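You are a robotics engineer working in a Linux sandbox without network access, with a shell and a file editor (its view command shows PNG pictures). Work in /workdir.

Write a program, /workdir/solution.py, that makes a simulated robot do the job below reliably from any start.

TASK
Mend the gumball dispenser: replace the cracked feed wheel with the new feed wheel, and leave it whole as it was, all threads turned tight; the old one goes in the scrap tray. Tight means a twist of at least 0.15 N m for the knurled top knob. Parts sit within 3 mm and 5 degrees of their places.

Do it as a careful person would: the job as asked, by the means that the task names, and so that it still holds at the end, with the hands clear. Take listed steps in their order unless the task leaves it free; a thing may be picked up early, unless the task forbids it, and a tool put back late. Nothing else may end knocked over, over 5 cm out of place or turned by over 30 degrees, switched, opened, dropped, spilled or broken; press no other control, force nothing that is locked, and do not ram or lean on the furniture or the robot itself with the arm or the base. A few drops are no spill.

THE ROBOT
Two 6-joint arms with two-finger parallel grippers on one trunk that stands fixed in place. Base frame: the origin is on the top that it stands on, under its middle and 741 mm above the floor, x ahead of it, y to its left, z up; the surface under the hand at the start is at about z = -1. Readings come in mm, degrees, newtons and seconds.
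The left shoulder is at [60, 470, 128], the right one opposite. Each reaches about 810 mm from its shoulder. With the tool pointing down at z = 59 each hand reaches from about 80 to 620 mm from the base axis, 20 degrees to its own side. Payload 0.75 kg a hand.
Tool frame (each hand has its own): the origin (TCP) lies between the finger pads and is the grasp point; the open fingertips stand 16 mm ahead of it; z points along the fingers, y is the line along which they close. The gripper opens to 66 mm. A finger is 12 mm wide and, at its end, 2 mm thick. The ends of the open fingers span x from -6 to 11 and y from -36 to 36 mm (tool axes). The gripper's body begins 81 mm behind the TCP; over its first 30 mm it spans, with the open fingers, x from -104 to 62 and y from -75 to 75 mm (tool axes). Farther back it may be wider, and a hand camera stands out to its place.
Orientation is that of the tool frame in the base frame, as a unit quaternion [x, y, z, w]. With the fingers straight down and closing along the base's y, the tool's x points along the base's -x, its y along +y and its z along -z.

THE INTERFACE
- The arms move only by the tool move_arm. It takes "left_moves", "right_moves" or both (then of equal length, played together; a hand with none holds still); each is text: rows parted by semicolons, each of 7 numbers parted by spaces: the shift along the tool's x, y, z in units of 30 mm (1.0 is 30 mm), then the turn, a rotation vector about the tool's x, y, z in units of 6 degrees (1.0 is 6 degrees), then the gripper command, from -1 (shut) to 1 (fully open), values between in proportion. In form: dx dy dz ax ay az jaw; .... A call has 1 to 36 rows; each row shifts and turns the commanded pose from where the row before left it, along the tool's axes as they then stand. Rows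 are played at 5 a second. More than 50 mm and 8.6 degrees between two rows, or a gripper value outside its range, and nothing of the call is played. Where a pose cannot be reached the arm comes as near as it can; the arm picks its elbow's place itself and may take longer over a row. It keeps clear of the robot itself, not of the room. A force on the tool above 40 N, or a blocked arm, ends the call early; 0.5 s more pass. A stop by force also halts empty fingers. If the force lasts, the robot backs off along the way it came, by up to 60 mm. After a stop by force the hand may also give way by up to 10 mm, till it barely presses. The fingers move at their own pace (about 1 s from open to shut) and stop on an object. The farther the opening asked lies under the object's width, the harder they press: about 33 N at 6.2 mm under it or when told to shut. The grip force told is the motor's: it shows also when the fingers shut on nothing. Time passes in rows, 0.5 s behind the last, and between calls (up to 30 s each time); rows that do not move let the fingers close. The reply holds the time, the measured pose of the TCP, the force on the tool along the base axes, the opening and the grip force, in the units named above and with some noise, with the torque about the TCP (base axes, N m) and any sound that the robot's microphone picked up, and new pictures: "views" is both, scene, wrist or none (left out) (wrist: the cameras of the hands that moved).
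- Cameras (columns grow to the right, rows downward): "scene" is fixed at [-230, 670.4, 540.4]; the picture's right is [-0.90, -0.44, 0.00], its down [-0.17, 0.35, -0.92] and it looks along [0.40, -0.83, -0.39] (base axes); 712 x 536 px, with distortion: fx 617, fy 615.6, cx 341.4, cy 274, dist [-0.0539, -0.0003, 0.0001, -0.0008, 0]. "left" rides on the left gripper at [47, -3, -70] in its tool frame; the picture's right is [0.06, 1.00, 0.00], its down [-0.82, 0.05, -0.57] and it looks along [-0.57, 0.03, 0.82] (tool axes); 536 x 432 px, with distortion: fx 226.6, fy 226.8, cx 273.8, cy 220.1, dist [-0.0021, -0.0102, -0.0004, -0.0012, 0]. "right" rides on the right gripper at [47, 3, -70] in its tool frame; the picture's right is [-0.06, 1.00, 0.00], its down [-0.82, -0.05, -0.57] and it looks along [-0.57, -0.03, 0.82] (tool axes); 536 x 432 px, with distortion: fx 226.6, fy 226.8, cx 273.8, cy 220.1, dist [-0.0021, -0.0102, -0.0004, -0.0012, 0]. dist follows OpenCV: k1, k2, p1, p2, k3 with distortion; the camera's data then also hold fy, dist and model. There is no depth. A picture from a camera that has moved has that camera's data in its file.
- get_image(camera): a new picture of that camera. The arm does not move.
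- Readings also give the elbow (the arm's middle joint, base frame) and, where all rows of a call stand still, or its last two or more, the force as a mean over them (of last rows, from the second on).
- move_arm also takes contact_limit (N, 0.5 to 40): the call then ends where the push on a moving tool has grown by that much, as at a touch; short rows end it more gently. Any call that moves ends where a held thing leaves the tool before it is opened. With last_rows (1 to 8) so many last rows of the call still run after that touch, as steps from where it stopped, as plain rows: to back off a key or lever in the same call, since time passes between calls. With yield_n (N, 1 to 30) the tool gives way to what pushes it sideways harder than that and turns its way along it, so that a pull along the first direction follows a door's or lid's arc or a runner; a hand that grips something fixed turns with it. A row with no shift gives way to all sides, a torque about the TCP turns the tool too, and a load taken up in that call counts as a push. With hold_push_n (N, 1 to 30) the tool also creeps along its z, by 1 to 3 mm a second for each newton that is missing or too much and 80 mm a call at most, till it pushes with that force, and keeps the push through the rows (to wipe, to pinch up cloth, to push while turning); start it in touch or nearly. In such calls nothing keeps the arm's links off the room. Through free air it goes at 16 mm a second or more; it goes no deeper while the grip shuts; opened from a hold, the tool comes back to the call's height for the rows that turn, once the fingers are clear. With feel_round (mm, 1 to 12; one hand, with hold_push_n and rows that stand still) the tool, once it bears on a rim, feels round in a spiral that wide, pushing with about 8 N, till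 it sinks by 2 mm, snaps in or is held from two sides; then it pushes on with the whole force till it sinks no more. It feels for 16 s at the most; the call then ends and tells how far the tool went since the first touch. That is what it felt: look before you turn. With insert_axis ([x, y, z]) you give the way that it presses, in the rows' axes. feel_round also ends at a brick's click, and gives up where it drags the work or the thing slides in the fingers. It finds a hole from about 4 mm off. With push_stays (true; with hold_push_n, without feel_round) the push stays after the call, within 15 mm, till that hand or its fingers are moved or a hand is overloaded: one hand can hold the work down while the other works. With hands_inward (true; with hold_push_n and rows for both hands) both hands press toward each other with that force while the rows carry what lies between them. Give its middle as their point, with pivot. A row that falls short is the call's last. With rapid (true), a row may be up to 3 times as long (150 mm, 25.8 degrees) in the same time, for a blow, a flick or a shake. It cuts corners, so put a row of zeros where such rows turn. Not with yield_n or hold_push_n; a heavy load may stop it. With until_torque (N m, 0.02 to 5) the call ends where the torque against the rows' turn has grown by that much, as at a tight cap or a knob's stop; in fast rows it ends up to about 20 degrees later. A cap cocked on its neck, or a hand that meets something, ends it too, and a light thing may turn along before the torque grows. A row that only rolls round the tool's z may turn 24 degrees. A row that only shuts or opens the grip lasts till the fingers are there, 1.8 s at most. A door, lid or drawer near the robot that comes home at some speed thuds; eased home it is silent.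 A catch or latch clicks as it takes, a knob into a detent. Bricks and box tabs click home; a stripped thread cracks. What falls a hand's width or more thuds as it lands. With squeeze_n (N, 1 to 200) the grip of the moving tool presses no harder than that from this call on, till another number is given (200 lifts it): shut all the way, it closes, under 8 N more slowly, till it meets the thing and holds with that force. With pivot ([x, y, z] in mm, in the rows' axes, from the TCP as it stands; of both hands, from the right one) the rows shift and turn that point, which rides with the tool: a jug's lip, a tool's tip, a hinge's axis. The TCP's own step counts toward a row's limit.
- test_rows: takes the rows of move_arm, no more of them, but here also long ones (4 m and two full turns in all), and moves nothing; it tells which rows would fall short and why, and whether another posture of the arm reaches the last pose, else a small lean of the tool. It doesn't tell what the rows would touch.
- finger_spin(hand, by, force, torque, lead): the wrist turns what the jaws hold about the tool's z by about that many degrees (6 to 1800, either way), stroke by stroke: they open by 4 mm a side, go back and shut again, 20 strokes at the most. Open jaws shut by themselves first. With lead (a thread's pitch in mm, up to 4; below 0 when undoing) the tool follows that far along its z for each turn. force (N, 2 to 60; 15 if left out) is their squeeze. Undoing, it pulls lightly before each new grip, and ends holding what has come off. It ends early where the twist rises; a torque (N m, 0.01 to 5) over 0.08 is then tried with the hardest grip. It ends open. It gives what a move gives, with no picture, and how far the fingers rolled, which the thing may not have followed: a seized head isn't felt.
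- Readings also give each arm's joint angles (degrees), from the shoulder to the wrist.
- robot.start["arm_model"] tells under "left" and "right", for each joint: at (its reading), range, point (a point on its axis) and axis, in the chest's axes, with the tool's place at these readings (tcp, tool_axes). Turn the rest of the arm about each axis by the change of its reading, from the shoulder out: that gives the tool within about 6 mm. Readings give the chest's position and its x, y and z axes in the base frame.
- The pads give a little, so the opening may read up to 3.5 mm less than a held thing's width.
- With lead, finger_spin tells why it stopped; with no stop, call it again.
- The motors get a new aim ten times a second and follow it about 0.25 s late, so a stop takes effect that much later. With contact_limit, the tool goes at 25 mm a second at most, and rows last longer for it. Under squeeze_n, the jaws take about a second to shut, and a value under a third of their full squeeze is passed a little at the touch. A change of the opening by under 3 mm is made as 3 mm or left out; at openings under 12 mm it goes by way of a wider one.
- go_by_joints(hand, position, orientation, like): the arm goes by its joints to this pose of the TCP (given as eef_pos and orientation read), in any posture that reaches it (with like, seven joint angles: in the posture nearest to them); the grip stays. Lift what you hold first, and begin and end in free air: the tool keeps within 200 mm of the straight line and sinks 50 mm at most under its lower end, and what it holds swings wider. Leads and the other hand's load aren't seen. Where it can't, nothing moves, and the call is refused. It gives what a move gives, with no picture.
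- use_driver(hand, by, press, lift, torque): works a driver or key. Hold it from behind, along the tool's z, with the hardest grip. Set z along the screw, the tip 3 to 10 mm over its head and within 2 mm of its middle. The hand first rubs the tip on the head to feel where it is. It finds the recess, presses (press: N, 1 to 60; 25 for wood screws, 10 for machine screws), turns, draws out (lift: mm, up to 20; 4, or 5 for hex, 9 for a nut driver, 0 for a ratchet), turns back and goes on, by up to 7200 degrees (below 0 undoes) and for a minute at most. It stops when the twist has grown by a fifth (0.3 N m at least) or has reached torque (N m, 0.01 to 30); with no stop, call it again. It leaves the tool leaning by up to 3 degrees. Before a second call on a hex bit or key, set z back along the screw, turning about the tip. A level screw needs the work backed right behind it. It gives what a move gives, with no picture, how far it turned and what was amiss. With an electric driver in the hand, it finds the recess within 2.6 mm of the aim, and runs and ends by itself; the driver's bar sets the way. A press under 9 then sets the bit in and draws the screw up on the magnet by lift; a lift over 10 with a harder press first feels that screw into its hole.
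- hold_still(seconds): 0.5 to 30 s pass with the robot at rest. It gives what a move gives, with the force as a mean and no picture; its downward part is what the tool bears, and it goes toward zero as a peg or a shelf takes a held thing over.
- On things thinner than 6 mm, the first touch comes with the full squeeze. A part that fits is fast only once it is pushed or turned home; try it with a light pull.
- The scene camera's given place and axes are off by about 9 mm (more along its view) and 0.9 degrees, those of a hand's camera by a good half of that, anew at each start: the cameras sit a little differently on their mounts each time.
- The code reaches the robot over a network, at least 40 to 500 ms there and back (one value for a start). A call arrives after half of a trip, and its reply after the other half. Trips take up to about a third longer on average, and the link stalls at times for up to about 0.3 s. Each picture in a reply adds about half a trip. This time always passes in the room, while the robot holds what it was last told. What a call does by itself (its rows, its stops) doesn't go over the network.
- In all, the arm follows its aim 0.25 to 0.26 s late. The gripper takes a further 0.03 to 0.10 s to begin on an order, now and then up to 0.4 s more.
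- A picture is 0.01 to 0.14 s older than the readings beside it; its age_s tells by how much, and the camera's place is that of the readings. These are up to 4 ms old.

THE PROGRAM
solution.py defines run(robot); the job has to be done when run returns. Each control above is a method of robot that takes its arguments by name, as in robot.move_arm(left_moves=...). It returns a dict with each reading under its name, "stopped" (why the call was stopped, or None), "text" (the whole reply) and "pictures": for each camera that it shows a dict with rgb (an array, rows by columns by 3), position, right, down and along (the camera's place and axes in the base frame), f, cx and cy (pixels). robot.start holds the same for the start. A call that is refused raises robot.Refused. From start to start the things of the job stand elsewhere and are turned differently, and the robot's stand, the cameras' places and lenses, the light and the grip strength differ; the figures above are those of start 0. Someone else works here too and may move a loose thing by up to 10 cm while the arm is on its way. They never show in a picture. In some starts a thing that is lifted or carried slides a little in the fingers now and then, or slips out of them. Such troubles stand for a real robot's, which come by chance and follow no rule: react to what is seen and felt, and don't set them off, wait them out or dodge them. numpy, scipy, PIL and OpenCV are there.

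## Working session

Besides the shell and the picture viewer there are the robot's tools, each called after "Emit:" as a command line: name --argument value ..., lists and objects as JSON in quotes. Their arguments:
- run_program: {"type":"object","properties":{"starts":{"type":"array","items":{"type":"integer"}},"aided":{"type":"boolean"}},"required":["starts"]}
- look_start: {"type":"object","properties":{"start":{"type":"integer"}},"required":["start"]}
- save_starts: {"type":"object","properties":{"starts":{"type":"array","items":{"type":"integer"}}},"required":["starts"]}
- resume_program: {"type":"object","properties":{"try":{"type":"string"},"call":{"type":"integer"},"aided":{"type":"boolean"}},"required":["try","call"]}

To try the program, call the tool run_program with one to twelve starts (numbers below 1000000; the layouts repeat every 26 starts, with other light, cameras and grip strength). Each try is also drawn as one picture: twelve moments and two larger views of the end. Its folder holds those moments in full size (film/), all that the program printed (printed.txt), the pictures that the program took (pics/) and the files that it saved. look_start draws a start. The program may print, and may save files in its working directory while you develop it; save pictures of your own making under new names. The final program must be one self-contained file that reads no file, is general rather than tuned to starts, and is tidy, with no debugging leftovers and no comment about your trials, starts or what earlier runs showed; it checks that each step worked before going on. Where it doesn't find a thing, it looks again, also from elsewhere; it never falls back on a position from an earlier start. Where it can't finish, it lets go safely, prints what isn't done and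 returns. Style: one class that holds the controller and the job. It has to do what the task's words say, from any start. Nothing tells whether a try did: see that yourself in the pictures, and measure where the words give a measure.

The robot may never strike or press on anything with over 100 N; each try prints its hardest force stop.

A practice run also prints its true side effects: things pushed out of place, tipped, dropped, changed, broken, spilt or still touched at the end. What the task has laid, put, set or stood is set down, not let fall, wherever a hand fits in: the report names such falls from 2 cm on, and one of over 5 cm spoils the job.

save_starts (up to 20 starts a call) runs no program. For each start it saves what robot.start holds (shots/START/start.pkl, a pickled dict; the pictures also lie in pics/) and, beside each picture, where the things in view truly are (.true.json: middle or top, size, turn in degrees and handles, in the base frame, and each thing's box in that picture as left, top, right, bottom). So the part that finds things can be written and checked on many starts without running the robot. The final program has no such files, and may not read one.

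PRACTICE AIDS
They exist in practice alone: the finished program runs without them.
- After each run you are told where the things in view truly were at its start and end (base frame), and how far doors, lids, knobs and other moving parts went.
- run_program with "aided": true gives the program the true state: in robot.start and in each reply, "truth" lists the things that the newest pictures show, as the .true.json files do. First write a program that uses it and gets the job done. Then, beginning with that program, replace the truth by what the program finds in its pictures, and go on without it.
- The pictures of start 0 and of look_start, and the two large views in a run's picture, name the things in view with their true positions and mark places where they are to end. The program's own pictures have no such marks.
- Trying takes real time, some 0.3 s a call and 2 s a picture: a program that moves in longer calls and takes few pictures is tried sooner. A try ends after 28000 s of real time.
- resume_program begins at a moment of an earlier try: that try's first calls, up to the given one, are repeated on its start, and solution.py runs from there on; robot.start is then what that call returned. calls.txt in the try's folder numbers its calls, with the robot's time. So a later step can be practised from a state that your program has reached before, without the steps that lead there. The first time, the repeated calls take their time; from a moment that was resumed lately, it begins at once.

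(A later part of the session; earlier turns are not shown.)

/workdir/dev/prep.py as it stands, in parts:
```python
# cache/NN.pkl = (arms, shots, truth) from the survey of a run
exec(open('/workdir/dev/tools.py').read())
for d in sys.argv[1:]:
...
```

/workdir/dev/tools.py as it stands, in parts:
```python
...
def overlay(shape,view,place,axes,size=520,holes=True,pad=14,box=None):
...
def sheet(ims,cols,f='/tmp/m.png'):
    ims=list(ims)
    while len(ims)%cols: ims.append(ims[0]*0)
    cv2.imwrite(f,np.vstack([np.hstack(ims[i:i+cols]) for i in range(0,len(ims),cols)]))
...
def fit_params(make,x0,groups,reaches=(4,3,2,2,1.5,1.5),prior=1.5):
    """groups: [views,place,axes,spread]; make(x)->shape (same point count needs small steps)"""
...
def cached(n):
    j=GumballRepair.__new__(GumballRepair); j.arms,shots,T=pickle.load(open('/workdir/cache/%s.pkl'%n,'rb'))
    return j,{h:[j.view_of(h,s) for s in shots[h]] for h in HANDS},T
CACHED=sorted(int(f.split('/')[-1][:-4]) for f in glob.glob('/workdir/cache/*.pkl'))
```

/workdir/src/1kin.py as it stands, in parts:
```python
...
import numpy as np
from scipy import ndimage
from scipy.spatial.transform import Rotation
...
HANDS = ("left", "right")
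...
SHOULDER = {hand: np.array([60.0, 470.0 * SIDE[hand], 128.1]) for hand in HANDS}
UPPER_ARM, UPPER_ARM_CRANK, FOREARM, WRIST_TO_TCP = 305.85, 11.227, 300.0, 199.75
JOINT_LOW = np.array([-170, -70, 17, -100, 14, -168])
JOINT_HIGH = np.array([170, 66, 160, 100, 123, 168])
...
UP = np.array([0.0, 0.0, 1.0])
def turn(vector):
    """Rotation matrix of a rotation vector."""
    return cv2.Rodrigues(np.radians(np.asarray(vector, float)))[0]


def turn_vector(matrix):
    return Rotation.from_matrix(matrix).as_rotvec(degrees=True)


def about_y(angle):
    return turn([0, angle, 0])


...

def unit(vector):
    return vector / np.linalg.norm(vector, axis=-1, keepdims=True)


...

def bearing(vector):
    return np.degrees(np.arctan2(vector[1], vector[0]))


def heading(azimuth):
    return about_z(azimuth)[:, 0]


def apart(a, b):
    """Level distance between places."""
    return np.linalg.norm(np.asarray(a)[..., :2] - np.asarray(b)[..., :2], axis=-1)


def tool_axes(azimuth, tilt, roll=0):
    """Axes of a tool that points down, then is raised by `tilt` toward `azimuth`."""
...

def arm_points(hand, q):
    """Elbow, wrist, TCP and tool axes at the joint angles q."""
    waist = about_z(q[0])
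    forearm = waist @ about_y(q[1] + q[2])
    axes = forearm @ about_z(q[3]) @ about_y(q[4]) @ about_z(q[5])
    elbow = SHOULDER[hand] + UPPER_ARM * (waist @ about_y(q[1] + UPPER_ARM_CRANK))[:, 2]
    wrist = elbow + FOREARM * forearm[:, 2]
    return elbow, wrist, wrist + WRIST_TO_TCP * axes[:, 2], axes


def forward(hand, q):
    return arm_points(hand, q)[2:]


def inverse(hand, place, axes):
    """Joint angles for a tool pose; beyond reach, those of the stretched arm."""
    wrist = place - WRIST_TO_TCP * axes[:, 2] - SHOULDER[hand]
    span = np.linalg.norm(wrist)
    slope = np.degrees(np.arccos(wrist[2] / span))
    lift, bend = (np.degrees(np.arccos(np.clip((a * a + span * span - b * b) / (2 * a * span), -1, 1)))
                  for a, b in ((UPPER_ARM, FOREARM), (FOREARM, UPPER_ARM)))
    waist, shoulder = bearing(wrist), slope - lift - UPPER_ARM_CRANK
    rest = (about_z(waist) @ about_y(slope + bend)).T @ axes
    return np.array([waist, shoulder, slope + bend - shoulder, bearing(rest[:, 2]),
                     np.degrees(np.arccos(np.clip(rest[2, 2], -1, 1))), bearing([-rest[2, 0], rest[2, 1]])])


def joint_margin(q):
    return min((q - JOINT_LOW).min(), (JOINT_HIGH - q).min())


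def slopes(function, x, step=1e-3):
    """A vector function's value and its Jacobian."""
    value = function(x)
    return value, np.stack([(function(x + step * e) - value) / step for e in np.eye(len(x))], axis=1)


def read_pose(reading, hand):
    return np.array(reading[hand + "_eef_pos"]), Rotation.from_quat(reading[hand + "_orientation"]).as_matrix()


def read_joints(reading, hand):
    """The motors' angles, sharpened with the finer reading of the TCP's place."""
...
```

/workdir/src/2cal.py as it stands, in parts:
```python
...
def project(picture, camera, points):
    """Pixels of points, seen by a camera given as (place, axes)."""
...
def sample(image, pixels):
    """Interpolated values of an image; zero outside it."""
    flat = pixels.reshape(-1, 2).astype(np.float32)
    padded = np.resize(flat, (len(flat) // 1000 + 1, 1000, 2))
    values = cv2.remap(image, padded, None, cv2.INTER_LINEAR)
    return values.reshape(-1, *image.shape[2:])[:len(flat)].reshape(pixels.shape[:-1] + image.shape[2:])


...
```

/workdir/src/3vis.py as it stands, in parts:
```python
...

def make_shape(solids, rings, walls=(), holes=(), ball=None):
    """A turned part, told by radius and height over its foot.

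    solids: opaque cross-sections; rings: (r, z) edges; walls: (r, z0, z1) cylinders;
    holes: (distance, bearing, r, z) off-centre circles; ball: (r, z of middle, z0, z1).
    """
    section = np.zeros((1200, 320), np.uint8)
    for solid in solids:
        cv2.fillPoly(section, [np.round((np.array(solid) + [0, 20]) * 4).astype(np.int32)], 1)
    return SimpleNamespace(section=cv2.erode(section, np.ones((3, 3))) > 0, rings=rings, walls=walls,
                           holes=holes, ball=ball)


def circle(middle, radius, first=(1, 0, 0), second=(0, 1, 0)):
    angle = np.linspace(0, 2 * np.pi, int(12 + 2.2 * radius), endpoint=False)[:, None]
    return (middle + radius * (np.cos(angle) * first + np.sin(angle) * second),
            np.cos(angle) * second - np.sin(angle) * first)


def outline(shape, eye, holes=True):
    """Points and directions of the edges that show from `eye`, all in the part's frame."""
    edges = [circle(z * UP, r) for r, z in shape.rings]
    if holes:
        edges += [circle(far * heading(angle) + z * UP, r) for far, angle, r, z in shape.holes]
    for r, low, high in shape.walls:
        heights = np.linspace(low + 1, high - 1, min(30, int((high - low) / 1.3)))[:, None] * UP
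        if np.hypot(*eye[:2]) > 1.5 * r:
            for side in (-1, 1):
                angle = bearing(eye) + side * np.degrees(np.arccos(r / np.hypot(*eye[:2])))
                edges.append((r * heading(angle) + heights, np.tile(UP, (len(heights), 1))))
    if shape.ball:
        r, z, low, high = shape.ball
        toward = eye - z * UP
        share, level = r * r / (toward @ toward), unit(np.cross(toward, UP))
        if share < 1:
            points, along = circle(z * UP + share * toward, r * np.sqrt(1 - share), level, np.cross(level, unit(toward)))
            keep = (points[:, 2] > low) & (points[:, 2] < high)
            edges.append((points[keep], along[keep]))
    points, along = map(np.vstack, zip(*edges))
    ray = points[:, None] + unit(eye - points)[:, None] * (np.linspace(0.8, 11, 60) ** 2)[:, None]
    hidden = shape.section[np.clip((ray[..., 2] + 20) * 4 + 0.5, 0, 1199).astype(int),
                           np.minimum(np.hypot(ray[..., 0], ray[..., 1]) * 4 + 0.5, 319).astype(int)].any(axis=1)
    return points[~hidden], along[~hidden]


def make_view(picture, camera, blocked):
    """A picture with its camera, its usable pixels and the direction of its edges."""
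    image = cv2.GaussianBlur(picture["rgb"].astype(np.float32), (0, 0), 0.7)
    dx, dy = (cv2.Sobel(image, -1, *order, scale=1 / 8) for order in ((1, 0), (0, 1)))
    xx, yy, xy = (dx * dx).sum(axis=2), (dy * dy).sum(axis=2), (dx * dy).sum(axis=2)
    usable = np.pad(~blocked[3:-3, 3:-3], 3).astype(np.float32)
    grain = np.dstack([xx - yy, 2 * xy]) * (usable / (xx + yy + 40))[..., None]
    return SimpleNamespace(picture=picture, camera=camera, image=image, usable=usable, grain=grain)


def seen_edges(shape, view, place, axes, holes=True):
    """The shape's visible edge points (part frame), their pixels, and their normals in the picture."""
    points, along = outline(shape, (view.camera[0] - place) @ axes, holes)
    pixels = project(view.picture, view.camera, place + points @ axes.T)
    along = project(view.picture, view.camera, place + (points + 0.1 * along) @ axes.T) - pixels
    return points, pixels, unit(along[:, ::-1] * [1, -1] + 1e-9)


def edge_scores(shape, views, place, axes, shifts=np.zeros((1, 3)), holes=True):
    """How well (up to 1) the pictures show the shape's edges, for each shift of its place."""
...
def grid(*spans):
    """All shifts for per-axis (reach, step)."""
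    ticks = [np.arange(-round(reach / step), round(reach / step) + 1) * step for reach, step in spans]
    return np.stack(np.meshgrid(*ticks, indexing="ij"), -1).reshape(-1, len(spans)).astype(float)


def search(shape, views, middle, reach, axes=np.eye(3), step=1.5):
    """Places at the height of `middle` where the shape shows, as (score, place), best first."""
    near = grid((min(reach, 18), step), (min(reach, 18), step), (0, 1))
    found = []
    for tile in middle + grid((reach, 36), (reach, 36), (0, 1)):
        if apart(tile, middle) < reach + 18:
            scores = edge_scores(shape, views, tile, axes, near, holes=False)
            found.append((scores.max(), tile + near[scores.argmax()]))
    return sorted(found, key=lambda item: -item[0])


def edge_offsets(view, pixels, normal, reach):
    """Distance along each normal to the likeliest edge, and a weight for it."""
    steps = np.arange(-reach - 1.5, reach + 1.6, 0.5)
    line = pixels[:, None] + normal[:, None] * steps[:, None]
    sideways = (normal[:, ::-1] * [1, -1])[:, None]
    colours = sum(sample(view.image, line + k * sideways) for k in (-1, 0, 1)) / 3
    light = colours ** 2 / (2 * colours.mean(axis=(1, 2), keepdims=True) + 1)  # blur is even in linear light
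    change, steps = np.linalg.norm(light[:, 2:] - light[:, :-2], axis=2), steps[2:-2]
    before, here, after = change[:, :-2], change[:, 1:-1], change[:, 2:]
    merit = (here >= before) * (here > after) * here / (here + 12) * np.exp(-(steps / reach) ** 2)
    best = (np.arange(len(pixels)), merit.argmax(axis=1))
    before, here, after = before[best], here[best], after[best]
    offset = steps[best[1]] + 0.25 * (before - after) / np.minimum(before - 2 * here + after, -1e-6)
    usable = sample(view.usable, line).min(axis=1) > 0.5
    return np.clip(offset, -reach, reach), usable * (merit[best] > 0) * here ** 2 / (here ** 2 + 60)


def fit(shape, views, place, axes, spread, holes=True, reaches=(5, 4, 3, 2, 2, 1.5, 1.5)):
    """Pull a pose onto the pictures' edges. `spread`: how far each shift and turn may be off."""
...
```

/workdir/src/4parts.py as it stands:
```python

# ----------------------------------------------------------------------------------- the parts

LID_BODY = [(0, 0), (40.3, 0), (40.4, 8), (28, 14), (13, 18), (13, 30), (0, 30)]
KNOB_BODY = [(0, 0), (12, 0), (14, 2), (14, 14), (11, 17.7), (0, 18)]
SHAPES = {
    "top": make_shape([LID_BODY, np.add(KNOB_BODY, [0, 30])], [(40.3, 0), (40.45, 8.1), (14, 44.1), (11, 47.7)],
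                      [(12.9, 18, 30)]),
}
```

View /tmp/m.png

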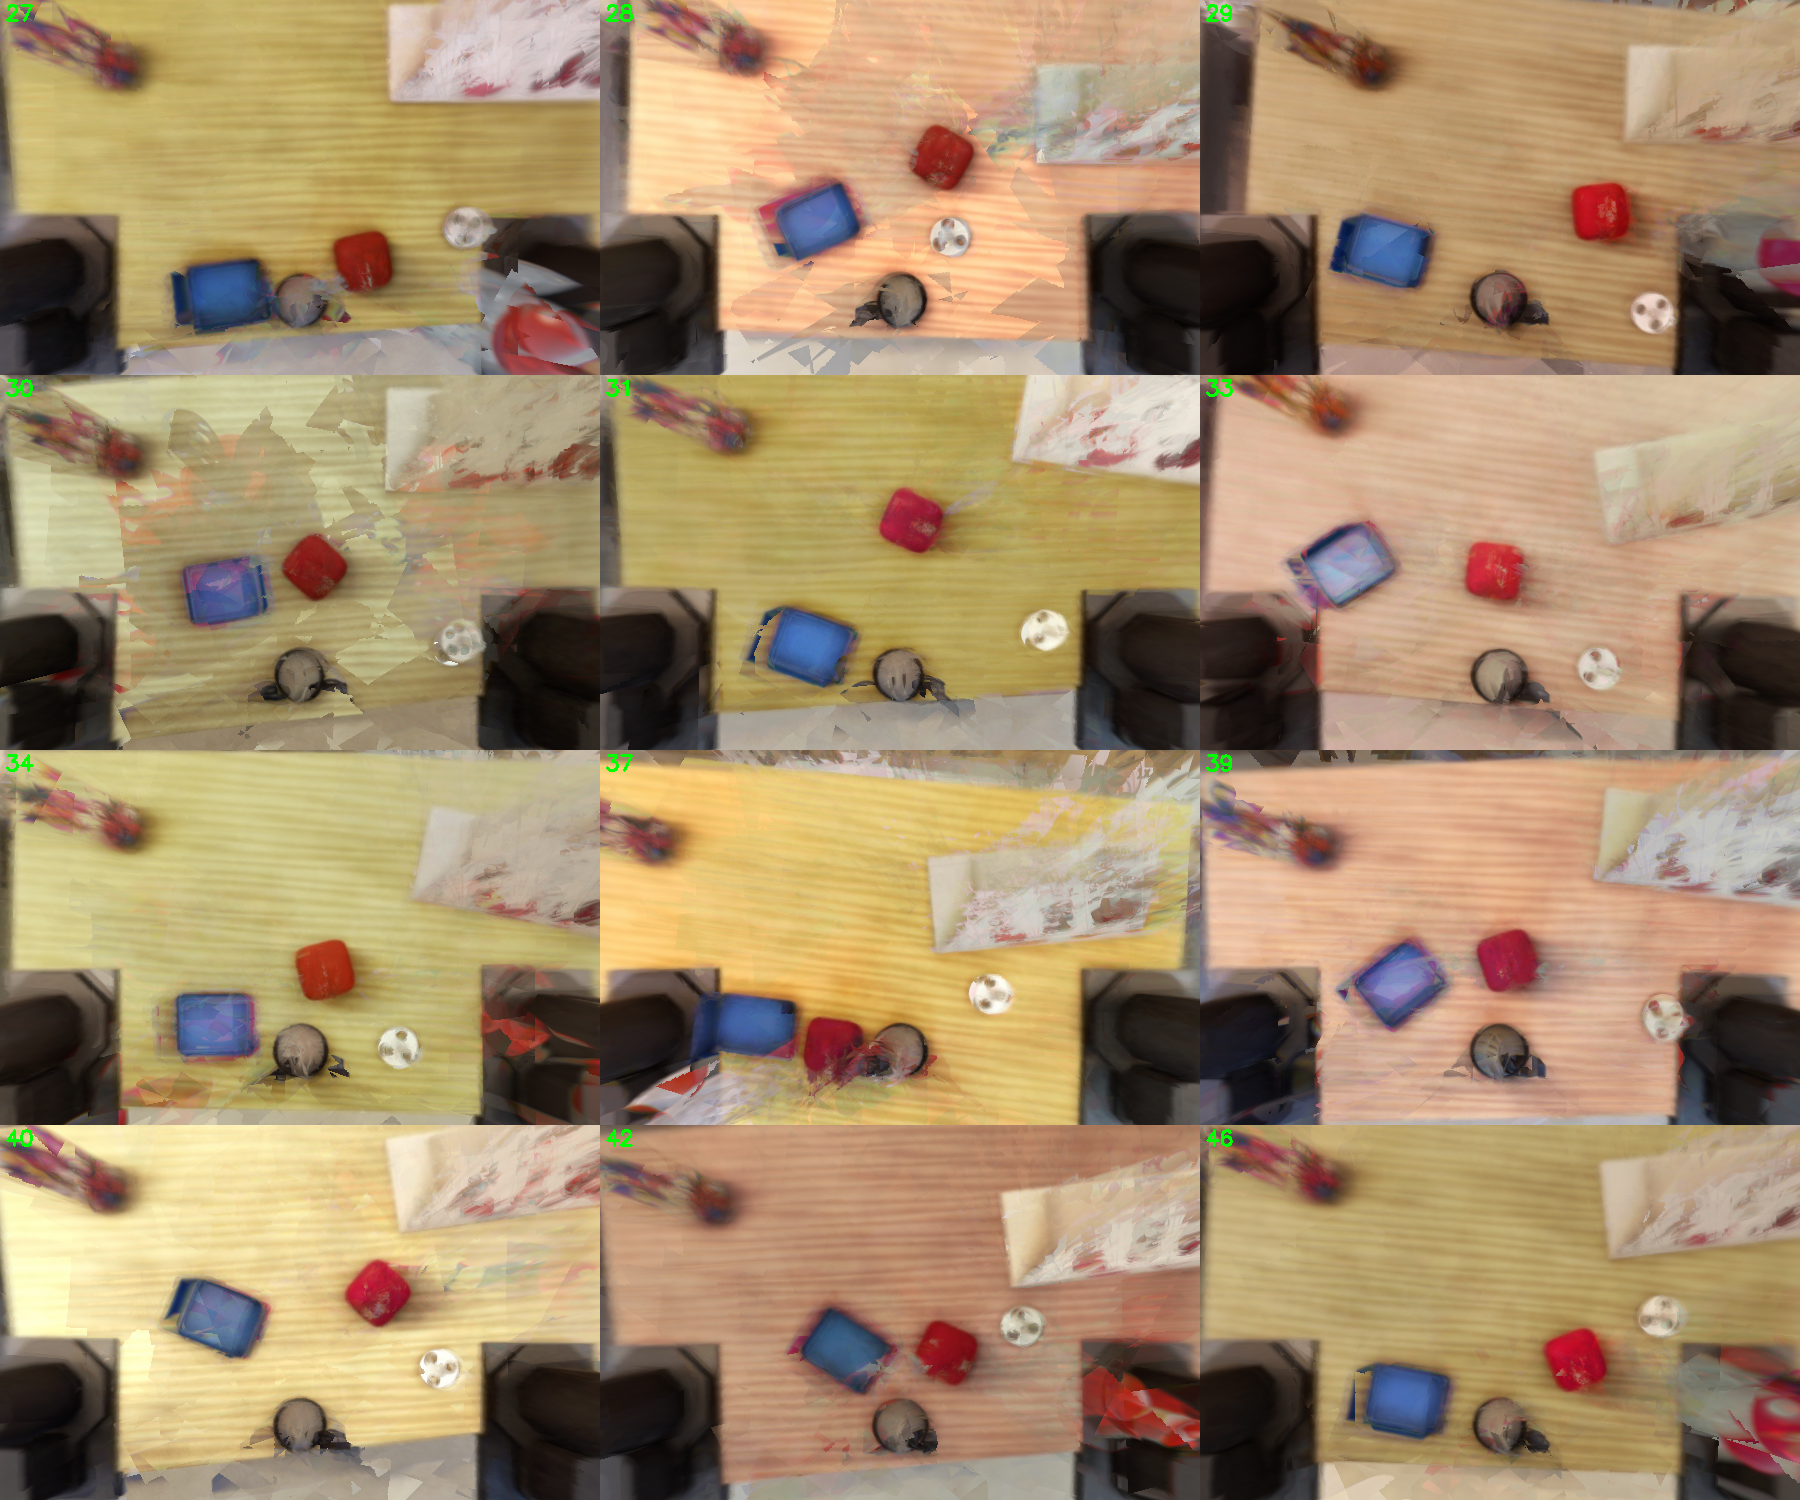

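```bash
cd /workdir && cat > dev/a4.py <<'E'
exec(open('dev/tools.py').read())
for n in CACHED:
    e=pickle.load(open('runs/013_start%d/log.pkl'%n,'rb')); L=e['log']
    for h in HANDS:
        p,R=e['extra'][0][h].aim; U=[]
        for _,k,r in L[::-1]:
            U.append(inverse(h,p,R))
            for row in k[h+'_moves'].split(';')[::-1]:
                v=np.array(row.split(),float); R=R@turn(v[3:6]*6).T; p=p-R@v[:3]*30
        U=np.array(U[::-1])[1::2]; Q=np.array([read_joints(r,h) for _,_,r in L])[1::2]; dU=np.diff(U,axis=0); E=(U-Q)[1:]; Q=Q[1:]
        P=[arm_points(h,q) for q in Q]; rad=lambda i:np.array([(p[i]-SHOULDER[h])@heading(q[0]) for p,q in zip(P,Q)])/300
        load={1:rad(0)*.4+rad(1)*.8+rad(2)*.2,2:rad(1)*.8+rad(2)*.2-rad(0),4:rad(2)-rad(1)}
        o=[]
        for k in range(6):
            ok=abs(dU[:,k])>2.5; A=np.c_[np.sign(dU[:,k]),np.ones(11)] if k not in load else np.c_[np.sign(dU[:,k]),np.ones(11),load[k]]
            c=np.linalg.lstsq(A[ok],E[ok,k],rcond=None)[0]; o.append(' '.join('%.2f'%v for v in c)+' ~%.2f'%np.std((A@c-E[:,k])[ok]))
        print(n,h[0],' | '.join(o))
E
python3 dev/a4.py
cat > dev/t9.py <<'E'
exec(open('dev/tools.py').read())
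ims=[]
for n in (29,31,40):
    j,V,T=cached(n)
    for h,i in (('left',3),('right',4)):
        v=V[h][i]; x,z=np.meshgrid(np.arange(-200,100,1.),np.arange(400,-20,-1.))
        im=sample(np.ascontiguousarray(v.picture['rgb'][:,:,::-1]),project(v.picture,v.camera,np.dstack([x,0*x,z]))).copy()
        for k in range(-200,100,50): im[::5,k+200]=(0,0,255)
        for k in range(0,400,50): im[400-k,::5]=(0,0,255); cv2.putText(im,str(k),(0,398-k),0,.4,(0,0,255))
        ims.append(im)
sheet(ims,6)
E
python3 dev/t9.py
```

```text
27 l -0.28 0.68 ~0.36 | 0.67 0.48 -1.00 ~0.30 | 0.32 -1.04 0.77 ~0.17 | -0.09 -0.88 ~0.53 | 0.24 0.06 -0.48 ~0.14 | 0.10 0.31 ~0.44
27 r -0.16 -0.32 ~0.33 | 0.40 -0.03 -0.42 ~0.16 | 0.30 0.92 -0.95 ~0.14 | -0.05 0.61 ~0.35 | 0.27 -0.20 0.21 ~0.13 | 0.22 -0.25 ~0.24
28 l -0.23 0.55 ~0.39 | 0.45 0.45 -0.93 ~0.23 | 0.23 -2.63 2.48 ~0.22 | -0.10 -0.61 ~0.27 | 0.27 -0.04 -0.51 ~0.17 | 0.01 0.09 ~0.27
28 r -0.39 0.09 ~0.63 | 0.63 1.64 -1.67 ~0.25 | 0.37 -1.03 0.69 ~0.12 | -0.56 -0.18 ~0.31 | 0.17 0.08 -0.68 ~0.40 | -0.30 0.22 ~0.46
29 l -0.22 0.59 ~0.27 | 0.32 -0.19 -0.32 ~0.29 | 0.28 0.25 -0.39 ~0.13 | -0.11 -0.69 ~0.18 | 0.26 -0.06 0.47 ~0.23 | -0.00 0.30 ~0.17
29 r -0.14 -0.62 ~0.37 | 0.40 -0.24 -0.21 ~0.31 | 0.35 0.68 -0.77 ~0.11 | -0.10 0.62 ~0.23 | 0.18 -0.13 -0.20 ~0.23 | 0.16 -0.29 ~0.29
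30 l -0.34 0.11 ~0.83 | 0.68 1.90 -1.82 ~0.17 | 0.14 -1.74 1.51 ~0.22 | -0.55 -0.13 ~0.41 | 0.04 0.01 -0.26 ~0.26 | -0.33 0.14 ~0.44
30 r -0.46 0.03 ~0.79 | 0.77 1.76 -1.67 ~0.21 | 0.36 -1.58 1.18 ~0.11 | -0.48 -0.27 ~0.33 | 0.24 -0.01 -0.48 ~0.30 | -0.25 0.29 ~0.43
31 l -0.29 0.07 ~0.68 | 0.51 1.03 -1.00 ~0.30 | 0.33 0.55 -0.80 ~0.14 | -0.23 -0.00 ~0.42 | 0.09 -0.22 0.20 ~0.25 | -0.04 -0.06 ~0.44
31 r -0.30 -0.12 ~0.74 | 0.69 1.14 -1.21 ~0.12 | 0.27 -0.92 0.71 ~0.16 | -0.39 -0.02 ~0.50 | 0.22 -0.07 0.01 ~0.21 | -0.01 -0.10 ~0.56
33 l -0.35 0.32 ~0.63 | 0.60 1.16 -1.40 ~0.15 | 0.16 0.04 -0.02 ~0.28 | -0.32 -0.26 ~0.45 | 0.25 -0.33 0.21 ~0.30 | 0.02 0.18 ~0.42
33 r -0.17 -0.54 ~0.25 | 0.15 -0.56 -0.05 ~0.35 | 0.30 0.88 -0.81 ~0.19 | 0.06 0.76 ~0.38 | 0.40 -0.38 0.54 ~0.16 | 0.19 -0.35 ~0.25
34 l -0.16 0.42 ~0.27 | 0.53 -0.11 -0.46 ~0.26 | 0.29 -0.03 0.03 ~0.09 | 0.04 -0.58 ~0.32 | 0.21 -0.18 -0.59 ~0.21 | 0.03 0.17 ~0.19
34 r -0.35 -0.20 ~0.62 | 0.61 1.29 -1.26 ~0.26 | 0.43 -0.31 -0.03 ~0.14 | -0.43 0.21 ~0.57 | 0.22 0.10 -0.29 ~0.29 | -0.13 0.03 ~0.59
37 l -0.24 0.35 ~0.46 | 0.61 0.89 -1.36 ~0.24 | 0.23 -1.47 1.48 ~0.17 | -0.22 -0.49 ~0.53 | 0.29 -0.08 -0.53 ~0.19 | 0.02 0.25 ~0.48
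37 r -0.18 -0.62 ~0.41 | 0.62 0.48 -1.02 ~0.18 | 0.27 0.30 -0.25 ~0.17 | 0.04 0.59 ~0.43 | 0.25 -0.28 0.08 ~0.31 | 0.11 -0.32 ~0.26
39 l -0.38 0.22 ~0.70 | 0.60 1.13 -0.96 ~0.28 | 0.46 -1.84 1.23 ~0.23 | -0.39 -0.12 ~0.41 | 0.20 0.17 -0.06 ~0.21 | -0.23 0.01 ~0.44
39 r -0.37 -0.01 ~0.76 | 0.68 1.99 -1.95 ~0.35 | 0.24 1.30 -1.63 ~0.24 | -0.58 -0.19 ~0.48 | 0.13 -0.02 0.21 ~0.27 | -0.27 0.23 ~0.47
40 l -0.22 0.61 ~0.38 | 0.63 0.14 -0.81 ~0.25 | 0.29 -1.10 1.01 ~0.17 | -0.02 -0.78 ~0.52 | 0.28 -0.08 -0.60 ~0.25 | 0.15 0.31 ~0.33
40 r -0.27 -0.25 ~0.60 | 0.64 0.80 -0.94 ~0.18 | 0.35 -0.46 0.25 ~0.18 | -0.14 0.06 ~0.49 | 0.20 -0.09 -0.24 ~0.15 | -0.00 -0.00 ~0.37
42 l -0.19 0.56 ~0.33 | 0.62 -0.22 -0.18 ~0.24 | 0.42 -1.22 0.92 ~0.13 | 0.10 -0.83 ~0.51 | 0.39 -0.07 -0.10 ~0.23 | 0.14 0.31 ~0.46
42 r -0.27 -0.54 ~0.42 | 0.33 0.03 -0.37 ~0.37 | 0.23 1.48 -1.56 ~0.19 | -0.03 0.71 ~0.61 | 0.22 -0.09 0.33 ~0.18 | 0.07 -0.46 ~0.38
46 l -0.19 0.69 ~0.35 | 0.19 -0.49 0.12 ~0.37 | 0.24 1.66 -1.84 ~0.30 | -0.00 -0.77 ~0.35 | 0.26 -0.17 0.80 ~0.30 | 0.04 0.30 ~0.27
46 r -0.27 -0.70 ~0.31 | 0.09 -0.03 -0.31 ~0.29 | 0.15 -0.83 0.56 ~0.36 | -0.07 0.81 ~0.38 | 0.38 -0.14 0.35 ~0.30 | 0.07 -0.33 ~0.32
```

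View /tmp/m.png

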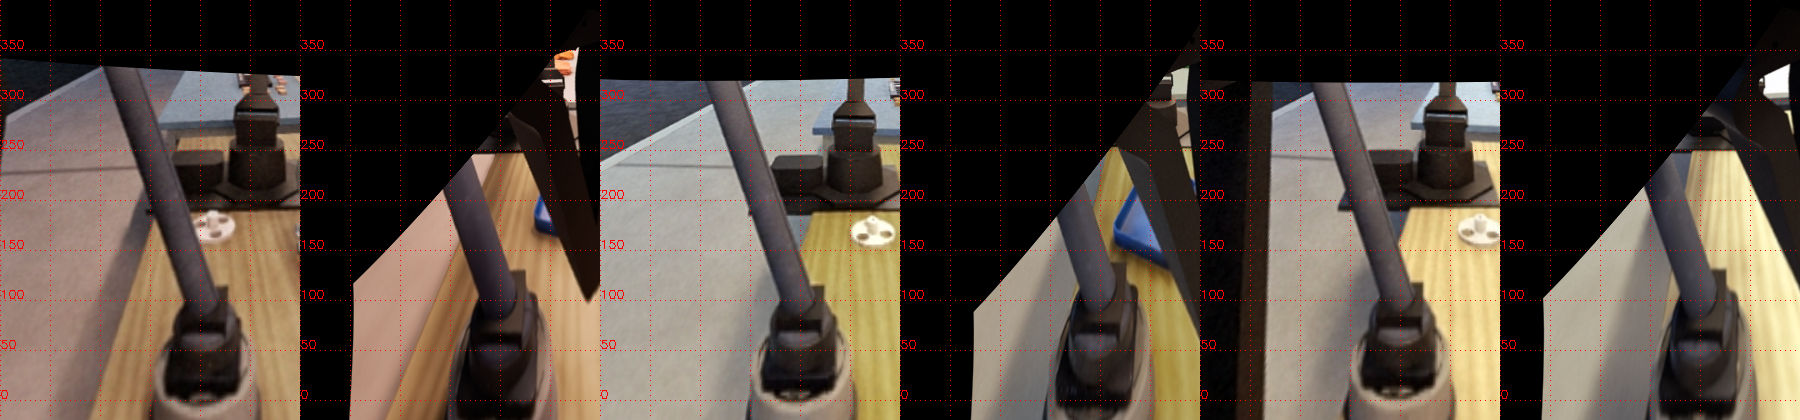

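```bash
cd /workdir && cat > dev/a5.py <<'E'
exec(open('dev/tools.py').read())
for n,h in ((30,'right'),(46,'right')):
    e=pickle.load(open('runs/013_start%d/log.pkl'%n,'rb')); L=e['log']
    p,R=e['extra'][0][h].aim; U=[]
    for _,k,r in L[::-1]:
        U.append((p,R))
        for row in k[h+'_moves'].split(';')[::-1]:
            v=np.array(row.split(),float); R=R@turn(v[3:6]*6).T; p=p-R@v[:3]*30
    print('start',p,inverse(h,p,R))
    for (p,R),(_,k,r) in list(zip(U[::-1],L))[1::2]:
        m,M=read_pose(r,h); print(inverse(h,p,R).round(),'meas-cmd',m-p,turn_vector(M@R.T),'u-q',inverse(h,p,R)-read_joints(r,h))
E
python3 dev/a5.py | sed 's/  */ /g'
```

```text
start [ 271.6 -101.08 332.29] [ 60.12 21.71 38.89 0.11 120.08 60. ]
[ 6. -21. 92. -1. 108. 1.] meas-cmd [ 2.87 -3.01 -3.46] [1.27 0.71 0.12] u-q [ 1.89 -0.72 -0.08 -1.39 0.1 1.63]
[ 36. -24. 94. -1. 109. 1.] meas-cmd [ 1.09 0.12 -0.74] [0.53 0.14 0.03] u-q [ 0.65 -0.06 -0.11 -0.59 0.28 0.53]
[ 65. -34. 101. -1. 113. 1.] meas-cmd [-0.72 -0.38 1.14] [ 0.66 -0.65 -0.12] u-q [-0.53 0.55 -0.06 0.3 0.35 -0.47]
[ 94. -35. 102. -1. 114. 1.] meas-cmd [-3.02 0.15 -1.88] [ 0.47 -0.64 0.26] u-q [-2.14 0.3 -0.54 0.8 0.6 -1.57]
[ 84. -12. 85. -1. 103. 45.] meas-cmd [-0.34 -2.84 -0.67] [ 0.07 -0.6 -0.41] u-q [-0.49 0.62 -0.76 0.71 0.18 -0.58]
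[ 91. -13. 95. -34. 76. 58.] meas-cmd [-0.32 -2.44 2.4 ] [ 0. -0.34 -0.45] u-q [-0.35 0.25 0.1 0.52 -0.72 -0.29]
[ 60. -26. 112. 0. 37. -0.] meas-cmd [ 1.47 0.55 -2.23] [-0.29 0.16 -0.07] u-q [ 0.23 -0.41 0.15 -0.26 -0.24 0.47]
[ 21. -14. 99. 44. 75. -68.] meas-cmd [-2.42 -5.19 2.36] [ 0.61 -0.24 -0.2 ] u-q [ 0.94 1.06 -0.84 -0.64 -0.28 0.65]
[ 60. -16. 91. -0. 79. 0.] meas-cmd [ 0.96 -0.03 -6.43] [-0.68 0.35 0.21] u-q [ 0.21 -0.3 -0.75 -0.11 0.21 0.56]
[ 55. -3. 75. -0. 103. -50.] meas-cmd [-0.88 -2.67 1.8 ] [ 0.66 -0.28 -0.3 ] u-q [ 0.23 0.88 -0.7 -0.18 0.44 -0.01]
[ 36. -1. 74. 8. 94. -32.] meas-cmd [-1.75 -1.89 2.68] [0.53 0.5 0.12] u-q [ 0.55 0.22 0.22 -0.92 -0.69 0.46]
[ 13. -15. 89. 19. 99. -68.] meas-cmd [ 4.53 -2.93 -3.98] [ 0.91 0.78 -0.28] u-q [ 1.5 -0.73 -0.29 -1.17 0.14 1.04]
start [ 339.25 -437.82 330.81] [ 6.5 -11.38 82.6 0.1 109.39 6.5 ]
[ 5. -20. 92. -0. 108. -0.] meas-cmd [ 2.3 -0.92 -1.52] [-0.26 0.36 -0.42] u-q [ 0.09 -0.59 0.2 0.21 -0.05 -0.25]
[ 35. -24. 95. -0. 109. -0.] meas-cmd [ 1.34 3.28 -0.45] [-0.22 -0.18 0.24] u-q [-0.8 -0.47 0.28 0.32 0.22 -0.35]
[ 64. -34. 101. -0. 113. -0.] meas-cmd [-0.47 2.46 -3.88] [-0.31 -0.42 0.01] u-q [-1.09 -0.2 -0.69 0.49 0.67 -0.85]
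[ 94. -36. 102. -0. 114. -0.] meas-cmd [-1.75 3.07 -3.87] [-0.83 -0.93 -0.08] u-q [-1.71 -0.81 -0.37 0.9 0.23 -1.35]
[ 84. -13. 85. -0. 102. 45.] meas-cmd [-0.63 -0.12 -6.66] [-1.66 -0.79 -0.28] u-q [-0.78 -0.6 -0.68 0.99 -0.29 -0.7 ]
[ 91. -14. 95. -33. 76. 58.] meas-cmd [-0.45 2.44 -5.3 ] [-1.37 -0.76 -0.3 ] u-q [-0.55 -1.11 0.13 0.93 -0.76 -0.29]
[ 59. -26. 112. 1. 37. -1.] meas-cmd [ 0.91 1.18 -3.3 ] [-0.72 -0.5 -0.2 ] u-q [-0.46 -0.4 -0.08 1.53 0.03 -0.92]
[ 20. -14. 99. 45. 75. -69.] meas-cmd [-1.08 -0.82 -2.1 ] [-0.6 0. -0.02] u-q [-0.2 0.25 -0.35 0.64 0.16 -0.12]
[ 60. -17. 91. 1. 79. -0.] meas-cmd [-0.71 1.73 -9.64] [-1.55 0.18 0.2 ] u-q [-0.71 -0.69 -0.84 0.83 0.09 -0.28]
[ 54. -4. 76. 1. 103. -50.] meas-cmd [ 0.62 1.63 -1.67] [-0.57 -0.24 -0.04] u-q [-0.45 -0.42 0.18 0.65 -0.05 -0.2 ]
[ 35. -2. 75. 9. 94. -33.] meas-cmd [-3.22 -2.09 0.39] [-0.64 0.07 0.42] u-q [-0.28 0.31 -0.15 0.49 -0.71 0.24]
[ 12. -15. 89. 20. 99. -69.] meas-cmd [ 0.72 1.37 -1.15] [-0.07 -0.26 -0.31] u-q [-0.42 0.04 -0.24 0.32 0.55 -0.34]
```

```bash
cd /workdir && python3 - <<'E'
import re
s=open('src/1kin.py').read()
a=s.index('def about_y'); b=s.index('def unit')
s=s[:a]+'''def about(axis, angle):
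    """Rotation matrices for any array of angles."""
    cross, angle = np.cross(np.eye(3), axis), np.radians(angle)[..., None, None]
    return np.eye(3) + np.sin(angle) * cross + (1 - np.cos(angle)) * (cross @ cross)


def about_y(angle):
    return about([0, 1, 0], angle)


def about_z(angle):
    return about([0, 0, 1], angle)


'''+s[b:]
a=s.index('def bearing'); b=s.index('def apart')
s=s[:a]+'''def bearing(vector):
    return np.degrees(np.arctan2(vector[..., 1], vector[..., 0]))


def heading(azimuth):
    return about_z(azimuth)[..., 0]


def lean(axes):
    """Angle between the z of these axes and the upright."""
    return np.degrees(np.arccos(np.clip(axes[..., 2, 2], -1, 1)))


'''+s[b:]
a=s.index('def arm_points'); b=s.index('def slopes')
s=s[:a]+'''def arm_points(hand, q):
    """Elbow, wrist, TCP and tool axes at the joint angles q."""
    q = np.moveaxis(q, -1, 0)
    waist = about_z(q[0])
    forearm = waist @ about_y(q[1] + q[2])
    axes = forearm @ about_z(q[3]) @ about_y(q[4]) @ about_z(q[5])
    elbow = SHOULDER[hand] + UPPER_ARM * (waist @ about_y(q[1] + UPPER_ARM_CRANK))[..., 2]
    wrist = elbow + FOREARM * forearm[..., 2]
    return elbow, wrist, wrist + WRIST_TO_TCP * axes[..., 2], axes


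def forward(hand, q):
    return arm_points(hand, q)[2:]


def inverse(hand, place, axes):
    """Joint angles for a tool pose; beyond reach, those of the stretched arm."""
    wrist = place - WRIST_TO_TCP * axes[..., 2] - SHOULDER[hand]
    span = np.linalg.norm(wrist, axis=-1)
    slope = np.degrees(np.arccos(wrist[..., 2] / span))
    lift, bend = (np.degrees(np.arccos(np.clip((a * a + span * span - b * b) / (2 * a * span), -1, 1)))
                  for a, b in ((UPPER_ARM, FOREARM), (FOREARM, UPPER_ARM)))
    waist, shoulder = bearing(wrist), slope - lift - UPPER_ARM_CRANK
    rest = about_y(-slope - bend) @ about_z(-waist) @ axes
    return np.stack([waist, shoulder, slope + bend - shoulder, bearing(rest[..., 2]), lean(rest),
                     bearing(rest[..., 2, :] * [-1, 1, 0])], axis=-1)


def joint_margin(q):
    return np.minimum(q - JOINT_LOW, JOINT_HIGH - q).min(axis=-1)


'''+s[b:]
s=s.replace('from scipy import ndimage','from scipy import ndimage, signal')
open('src/1kin.py','w').write(s)

s=open('src/3vis.py').read()
s=s.replace('''def make_shape(solids, rings, walls=(), holes=(), ball=None):
    """A turned part, told by radius and height over its foot.

    solids: opaque cross-sections; rings: (r, z) edges; walls: (r, z0, z1) cylinders;
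    holes: (distance, bearing, r, z) off-centre circles; ball: (r, z of middle, z0, z1).
    """''','''def make_shape(solids, rings, walls=(), holes=(), ball=None, sides=(0, 0), period=0):
    """A turned part, told by radius and height over its foot.

    solids: opaque cross-sections; rings: (r, z) edges, the plainest first; walls: (r, z0, z1) cylinders;
    holes: (distance, bearing, r, z) off-centre circles; ball: (r, z of middle, z0, z1);
    sides: half lengths of straight pieces that make the rings rounded rectangles;
    period: the turn after which it looks the same, or 0 if it is round.
    """''').replace("holes=holes, ball=ball)","holes=holes, ball=ball, sides=sides, period=period)")
s=s.replace('''def outline(shape''','''def ring(shape, radius, z):
    points, along = circle(z * UP, radius)
    edges = [(points + np.sign(points + 1e-6) * [*shape.sides, 0], along)]
    for axis, side in itertools.product((0, 1), (-1, 1)):
        ticks = np.arange(-shape.sides[axis], shape.sides[axis], 2.5)[:, None] * np.eye(3)[axis]
        out = side * (shape.sides[1 - axis] + radius) * np.eye(3)[1 - axis]
        edges.append((z * UP + out + ticks, np.tile(np.eye(3)[axis], (len(ticks), 1))))
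    return tuple(map(np.vstack, zip(*edges)))


def outline(shape''').replace("edges = [circle(z * UP, r) for r, z in shape.rings]","edges = [ring(shape, r, z) for r, z in shape.rings]")
a=s.index('def make_view'); b=s.index('def seen_edges')
s=s[:a]+'''def edge_grain(image):
    """Direction of the edges as a doubled angle, of length near 1 where they are clear."""
    dx, dy = (cv2.Sobel(image, -1, *order, scale=1 / 8) for order in ((1, 0), (0, 1)))
    xx, yy, xy = (dx * dx).sum(axis=2), (dy * dy).sum(axis=2), (dx * dy).sum(axis=2)
    return np.dstack([xx - yy, 2 * xy]) / (xx + yy + 40)[..., None]


def make_view(picture, camera, blocked):
    """A picture with its camera, its usable pixels and the direction of its edges."""
    image = cv2.GaussianBlur(picture["rgb"].astype(np.float32), (0, 0), 0.7)
    usable = np.pad(~blocked[3:-3, 3:-3], 3).astype(np.float32)
    return SimpleNamespace(picture=picture, camera=camera, image=image, usable=usable,
                           grain=edge_grain(image) * usable[..., None])


'''+s[b:]
a=s.index('def search'); b=s.index('def edge_offsets')
s=s[:a]+s[b:]
s+='''

def match(shape, views, place, axes, reach=9.0, rise=2.0):
    """The best upright pose of a shape near a guess, with its score."""
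    shifts = grid((reach, 1.5), (reach, 1.5), (rise, 2))
    place = place + shifts[edge_scores(shape, views, place, axes, shifts, holes=False).argmax()]
    spread = [9, 9, max(rise, 0.3), 0, 0, 5]
    place, axes = fit(shape, views, place, axes, spread, holes=False)
    if shape.holes:
        turns = about_z(np.arange(0, shape.period, 4.0)) @ axes
        axes = max(turns, key=lambda turned: edge_scores(shape, views, place, turned)[0])
        place, axes = fit(shape, views, place, axes, spread, reaches=(3, 2, 1.5, 1.5))
    return SimpleNamespace(place=place, axes=axes, score=edge_scores(shape, views, place, axes)[0])


# ------------------------------------------------------------------------- the table seen from above

CELL = 2.0
PLAN = np.stack(np.meshgrid(np.arange(-160, 680, CELL), np.arange(-660, 660, CELL), [0.0], indexing="ij"), -1)[:, :, 0]


def on_plan(values, places):
    """Values of a map at places."""
    cells = np.clip((places[..., :2] - PLAN[0, 0, :2]) / CELL + 0.5, 0, np.subtract(values.shape, 1)).astype(int)
    return values[cells[..., 0], cells[..., 1]]


def plan_view(view, z):
    """A picture laid out on the level plane at height z, and the cells that it covers."""
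    coarse = project(view.picture, view.camera, PLAN[::4, ::4] + [1.5 * CELL, 1.5 * CELL, z])
    pixels = cv2.resize(coarse.astype(np.float32), PLAN.shape[1::-1])
    return cv2.remap(view.image, pixels, None, cv2.INTER_LINEAR), cv2.remap(view.usable, pixels, None, 0) > 0.5


def likely_poses(shape, views, z, allowed, count=5):
    """Upright poses at height z, within the allowed cells, where the shape's plainest ring shows best."""
    radius, height = shape.rings[0]
    grain, seen = 0, 0
    for view in views:
        image, covered = plan_view(view, z + height)
        grain = grain + edge_grain(cv2.GaussianBlur(image, (0, 0), 0.8) / 2) @ [1, 1j] * covered
        seen = seen + covered
    grain = grain / (seen + 0.25 * len(views))
    turns = about_z(np.arange(0, shape.period, 6.0) if any(shape.sides) else np.zeros(1))
    points, along = ring(shape, radius, 0)
    votes = []
    for axes in turns:
        kernel = np.zeros((101, 101), complex)
        rows, columns = np.round(50 - (points @ axes.T)[:, :2] / CELL).astype(int).T
        np.add.at(kernel, (rows, columns), ((along @ axes.T)[:, :2] @ [1, 1j]) ** 2)
        votes.append(signal.fftconvolve(grain, kernel, "same").real * allowed)
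    best, poses = np.max(votes, axis=0), []
    for _ in range(count):
        cell = np.unravel_index(best.argmax(), best.shape)
        poses.append((PLAN[cell] + z * UP, turns[np.argmax([vote[cell] for vote in votes])]))
        best[apart(PLAN, PLAN[cell]) < 9] = 0
    return poses


def find(shape, views, heights, allowed):
    """The best match of a shape that stands anywhere in the allowed cells."""
    shifts = grid((4, 2), (4, 2), (0, 1))
    poses = [pose for z in heights for pose in likely_poses(shape, views, z, allowed)]
    poses.sort(key=lambda pose: -edge_scores(shape, views, *pose, shifts, holes=False).max())
    return max((match(shape, views, *pose, reach=4.5) for pose in poses[:3]), key=lambda found: found.score)


def bare_table(views, z):
    """The cells where several pictures agree on the table's grain and colour."""
    def blur(values, sigma):
        return cv2.GaussianBlur(np.asarray(values, np.float32), (0, 0), sigma)

    total, squares = 0, 0
    images, covers = zip(*(plan_view(view, z) for view in views))
    tints = [np.log(image[..., :2] + 12) - np.log(image[..., 2:] + 12) for image in images]
    middle = apart(PLAN, [280, 0]) < 260
    usual = np.median(np.vstack([tint[covered & middle] for tint, covered in zip(tints, covers)]), axis=0)
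    for image, tint, covered in zip(images, tints, covers):
        strength = tint @ usual / (usual @ usual)
        alike = (abs(strength - 1.3) < 0.85) & (np.linalg.norm(tint - strength[..., None] * usual, axis=2) < 0.12)
        alike = ndimage.binary_erosion(covered & alike, iterations=2)
        shade = np.log(image[..., 2] + 12) * alike
        pattern = (blur(shade, 1) / (blur(alike, 1) + 1e-6) - blur(shade, 4) / (blur(alike, 4) + 1e-6)) * alike
        pattern /= np.sqrt(blur(pattern ** 2, 3) + 0.004 ** 2)
        total, squares = total + pattern, squares + pattern ** 2
    return blur(total ** 2 - squares, 4) > 2 + 0.8 * blur(squares, 4)
'''
open('src/3vis.py','w').write(s)
open('src/4parts.py','w').write('''

# ----------------------------------------------------------------------------------- the parts


def tube(inner, outer, low, high):
    return [(inner, low), (outer, low), (outer, high), (inner, high)]


LID_BODY = [(0, 0), (40.4, 0), (40.4, 8), (28, 14), (13, 18), (13, 30), (0, 30)]
KNOB_BODY = [(0, 0), (12, 0), (14, 2), (14, 14), (11, 17.7), (0, 18)]
BASE_BODY = [tube(0, 43, 60, 88), tube(41, 43, 88, 102), tube(0, 3, 88, 228)]
ROD = [(3, 122, 170), (3, 170, 216)]
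SHAPES = {
    "top": make_shape([LID_BODY, np.add(KNOB_BODY, [0, 30])], [(40.45, 8.1), (40.3, 0), (14, 44.1), (11, 47.7)],
                      [(13, 18, 30)]),
    "capped lid": make_shape([LID_BODY, tube(0, 15, 30, 54)], [(40.45, 8.1), (40.3, 0), (13, 18.2)], [(13, 18, 30)]),
    "lid": make_shape([LID_BODY], [(40.45, 8.1), (40.3, 0), (13, 18.2), (13, 30)], [(13, 18, 30)]),
    "knob": make_shape([KNOB_BODY], [(13.95, 13.9), (11.05, 17.6), (13.95, 2)], [(13.95, 2, 14)]),
    "globe": make_shape([], [(36.3, 108), (32.8, 108), (44.8, 0), (48.7, 0)], ball=(60.9, 52.2, 22, 88)),
    "seated globe": make_shape([tube(0, 43, 0, 8), tube(41, 43, 0, 14), tube(0, 15, 0, 30), tube(0, 3, 0, 140)],
                               [(36.3, 108), (32.8, 108), (41, 14)], [(3, 34, 82), (3, 82, 128)],
                               ball=(60.9, 52.2, 30, 88)),
    "plate": make_shape([tube(0, 38.7, 0, 2), tube(0, 14.9, 0, 18)],
                        [(38.72, 2.1), (38.72, 0), (14.9, 2.1), (14.9, 18), (11.17, 18)], [(14.9, 2, 18)],
                        [(26.4, 180, 9.47, 2.1)], period=360),
    "wheel": make_shape([tube(0, 38.66, 1, 8), tube(0, 9.9, 0, 30)],
                        [(38.66, 8), (38.66, 1), (9.9, 8), (9.9, 29.9), (3.8, 29.9)], [(9.9, 8, 30)],
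                        [(24.4, angle, 11.44, 8) for angle in (0, 120, 240)], period=120),
    "base": make_shape(BASE_BODY, [(42.5, 102.5), (41, 102), (41, 88), (43.4, 88.8)], ROD,
                       [(25, 0, 11.68, 88.2)], period=360),
    "base with wheel": make_shape(BASE_BODY + [tube(0, 38.66, 88, 96), tube(0, 9.9, 88, 118)],
                                  [(42.5, 102.5), (41, 102), (38.66, 96), (9.9, 117.9), (43.4, 88.8)],
                                  ROD + [(9.9, 96, 118)], [(24.4, angle, 11.44, 96) for angle in (0, 120, 240)],
                                  period=120),
    "base with plate": make_shape(BASE_BODY + [tube(0, 38.7, 88, 98), tube(0, 14.9, 88, 114), tube(0, 9.9, 88, 118)],
                                  [(42.5, 102.5), (41, 102), (38.72, 98.1), (14.9, 114), (43.4, 88.8)],
                                  ROD + [(14.9, 98, 114)], [(26.4, 180, 9.47, 98.1)], period=360),
    "tray": make_shape([], [(15, 28), (12, 28)], sides=(60, 45), period=180),
}
''')
E
cat > dev/t10.py <<'E'
exec(open('dev/tools.py').read())
ims=[]
for n in (29,31,40,33):
    j,V,T=cached(n); t=T.get('scrap tray')
    P=np.array(t['centre'])-14*UP; W=V['left']; m=match(SHAPES['tray'],W,P,about_z(t['yaw']))
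    def tray(x): return make_shape([],[(x[0],28),(x[1],28)],sides=(x[2],x[3]),period=180)
    G=[[W,m.place,m.axes,[5,5,5,0,0,5]]]; x=fit_params(tray,[15,12,60.5,45.5],G,prior=5); print(n,x,G[0][1]-P,m.score,edge_scores(tray(x),*G[0][:3]))
    ims+=[overlay(tray(x),W[i],*G[0][1:3],400) for i in (2,4)]
sheet(ims,4)
E
python3 dev/t10.py
```

```text
29 [14.23 14.04 59.58 45.68] [10.78  2.25 -0.2 ] 0.9181907751827988 [0.93]
31 [14.89 12.63 60.07 45.03] [ 1.18 -1.36 -3.92] 0.9122916673561958 [0.9]
40 [14.6  14.57 60.23 45.39] [ 0.65 -0.5   0.29] 0.9012575226446987 [0.94]
33 [14.99 14.98 59.95 44.34] [ 5.61  1.59 -0.89] 0.8939713678113184 [0.94]
```

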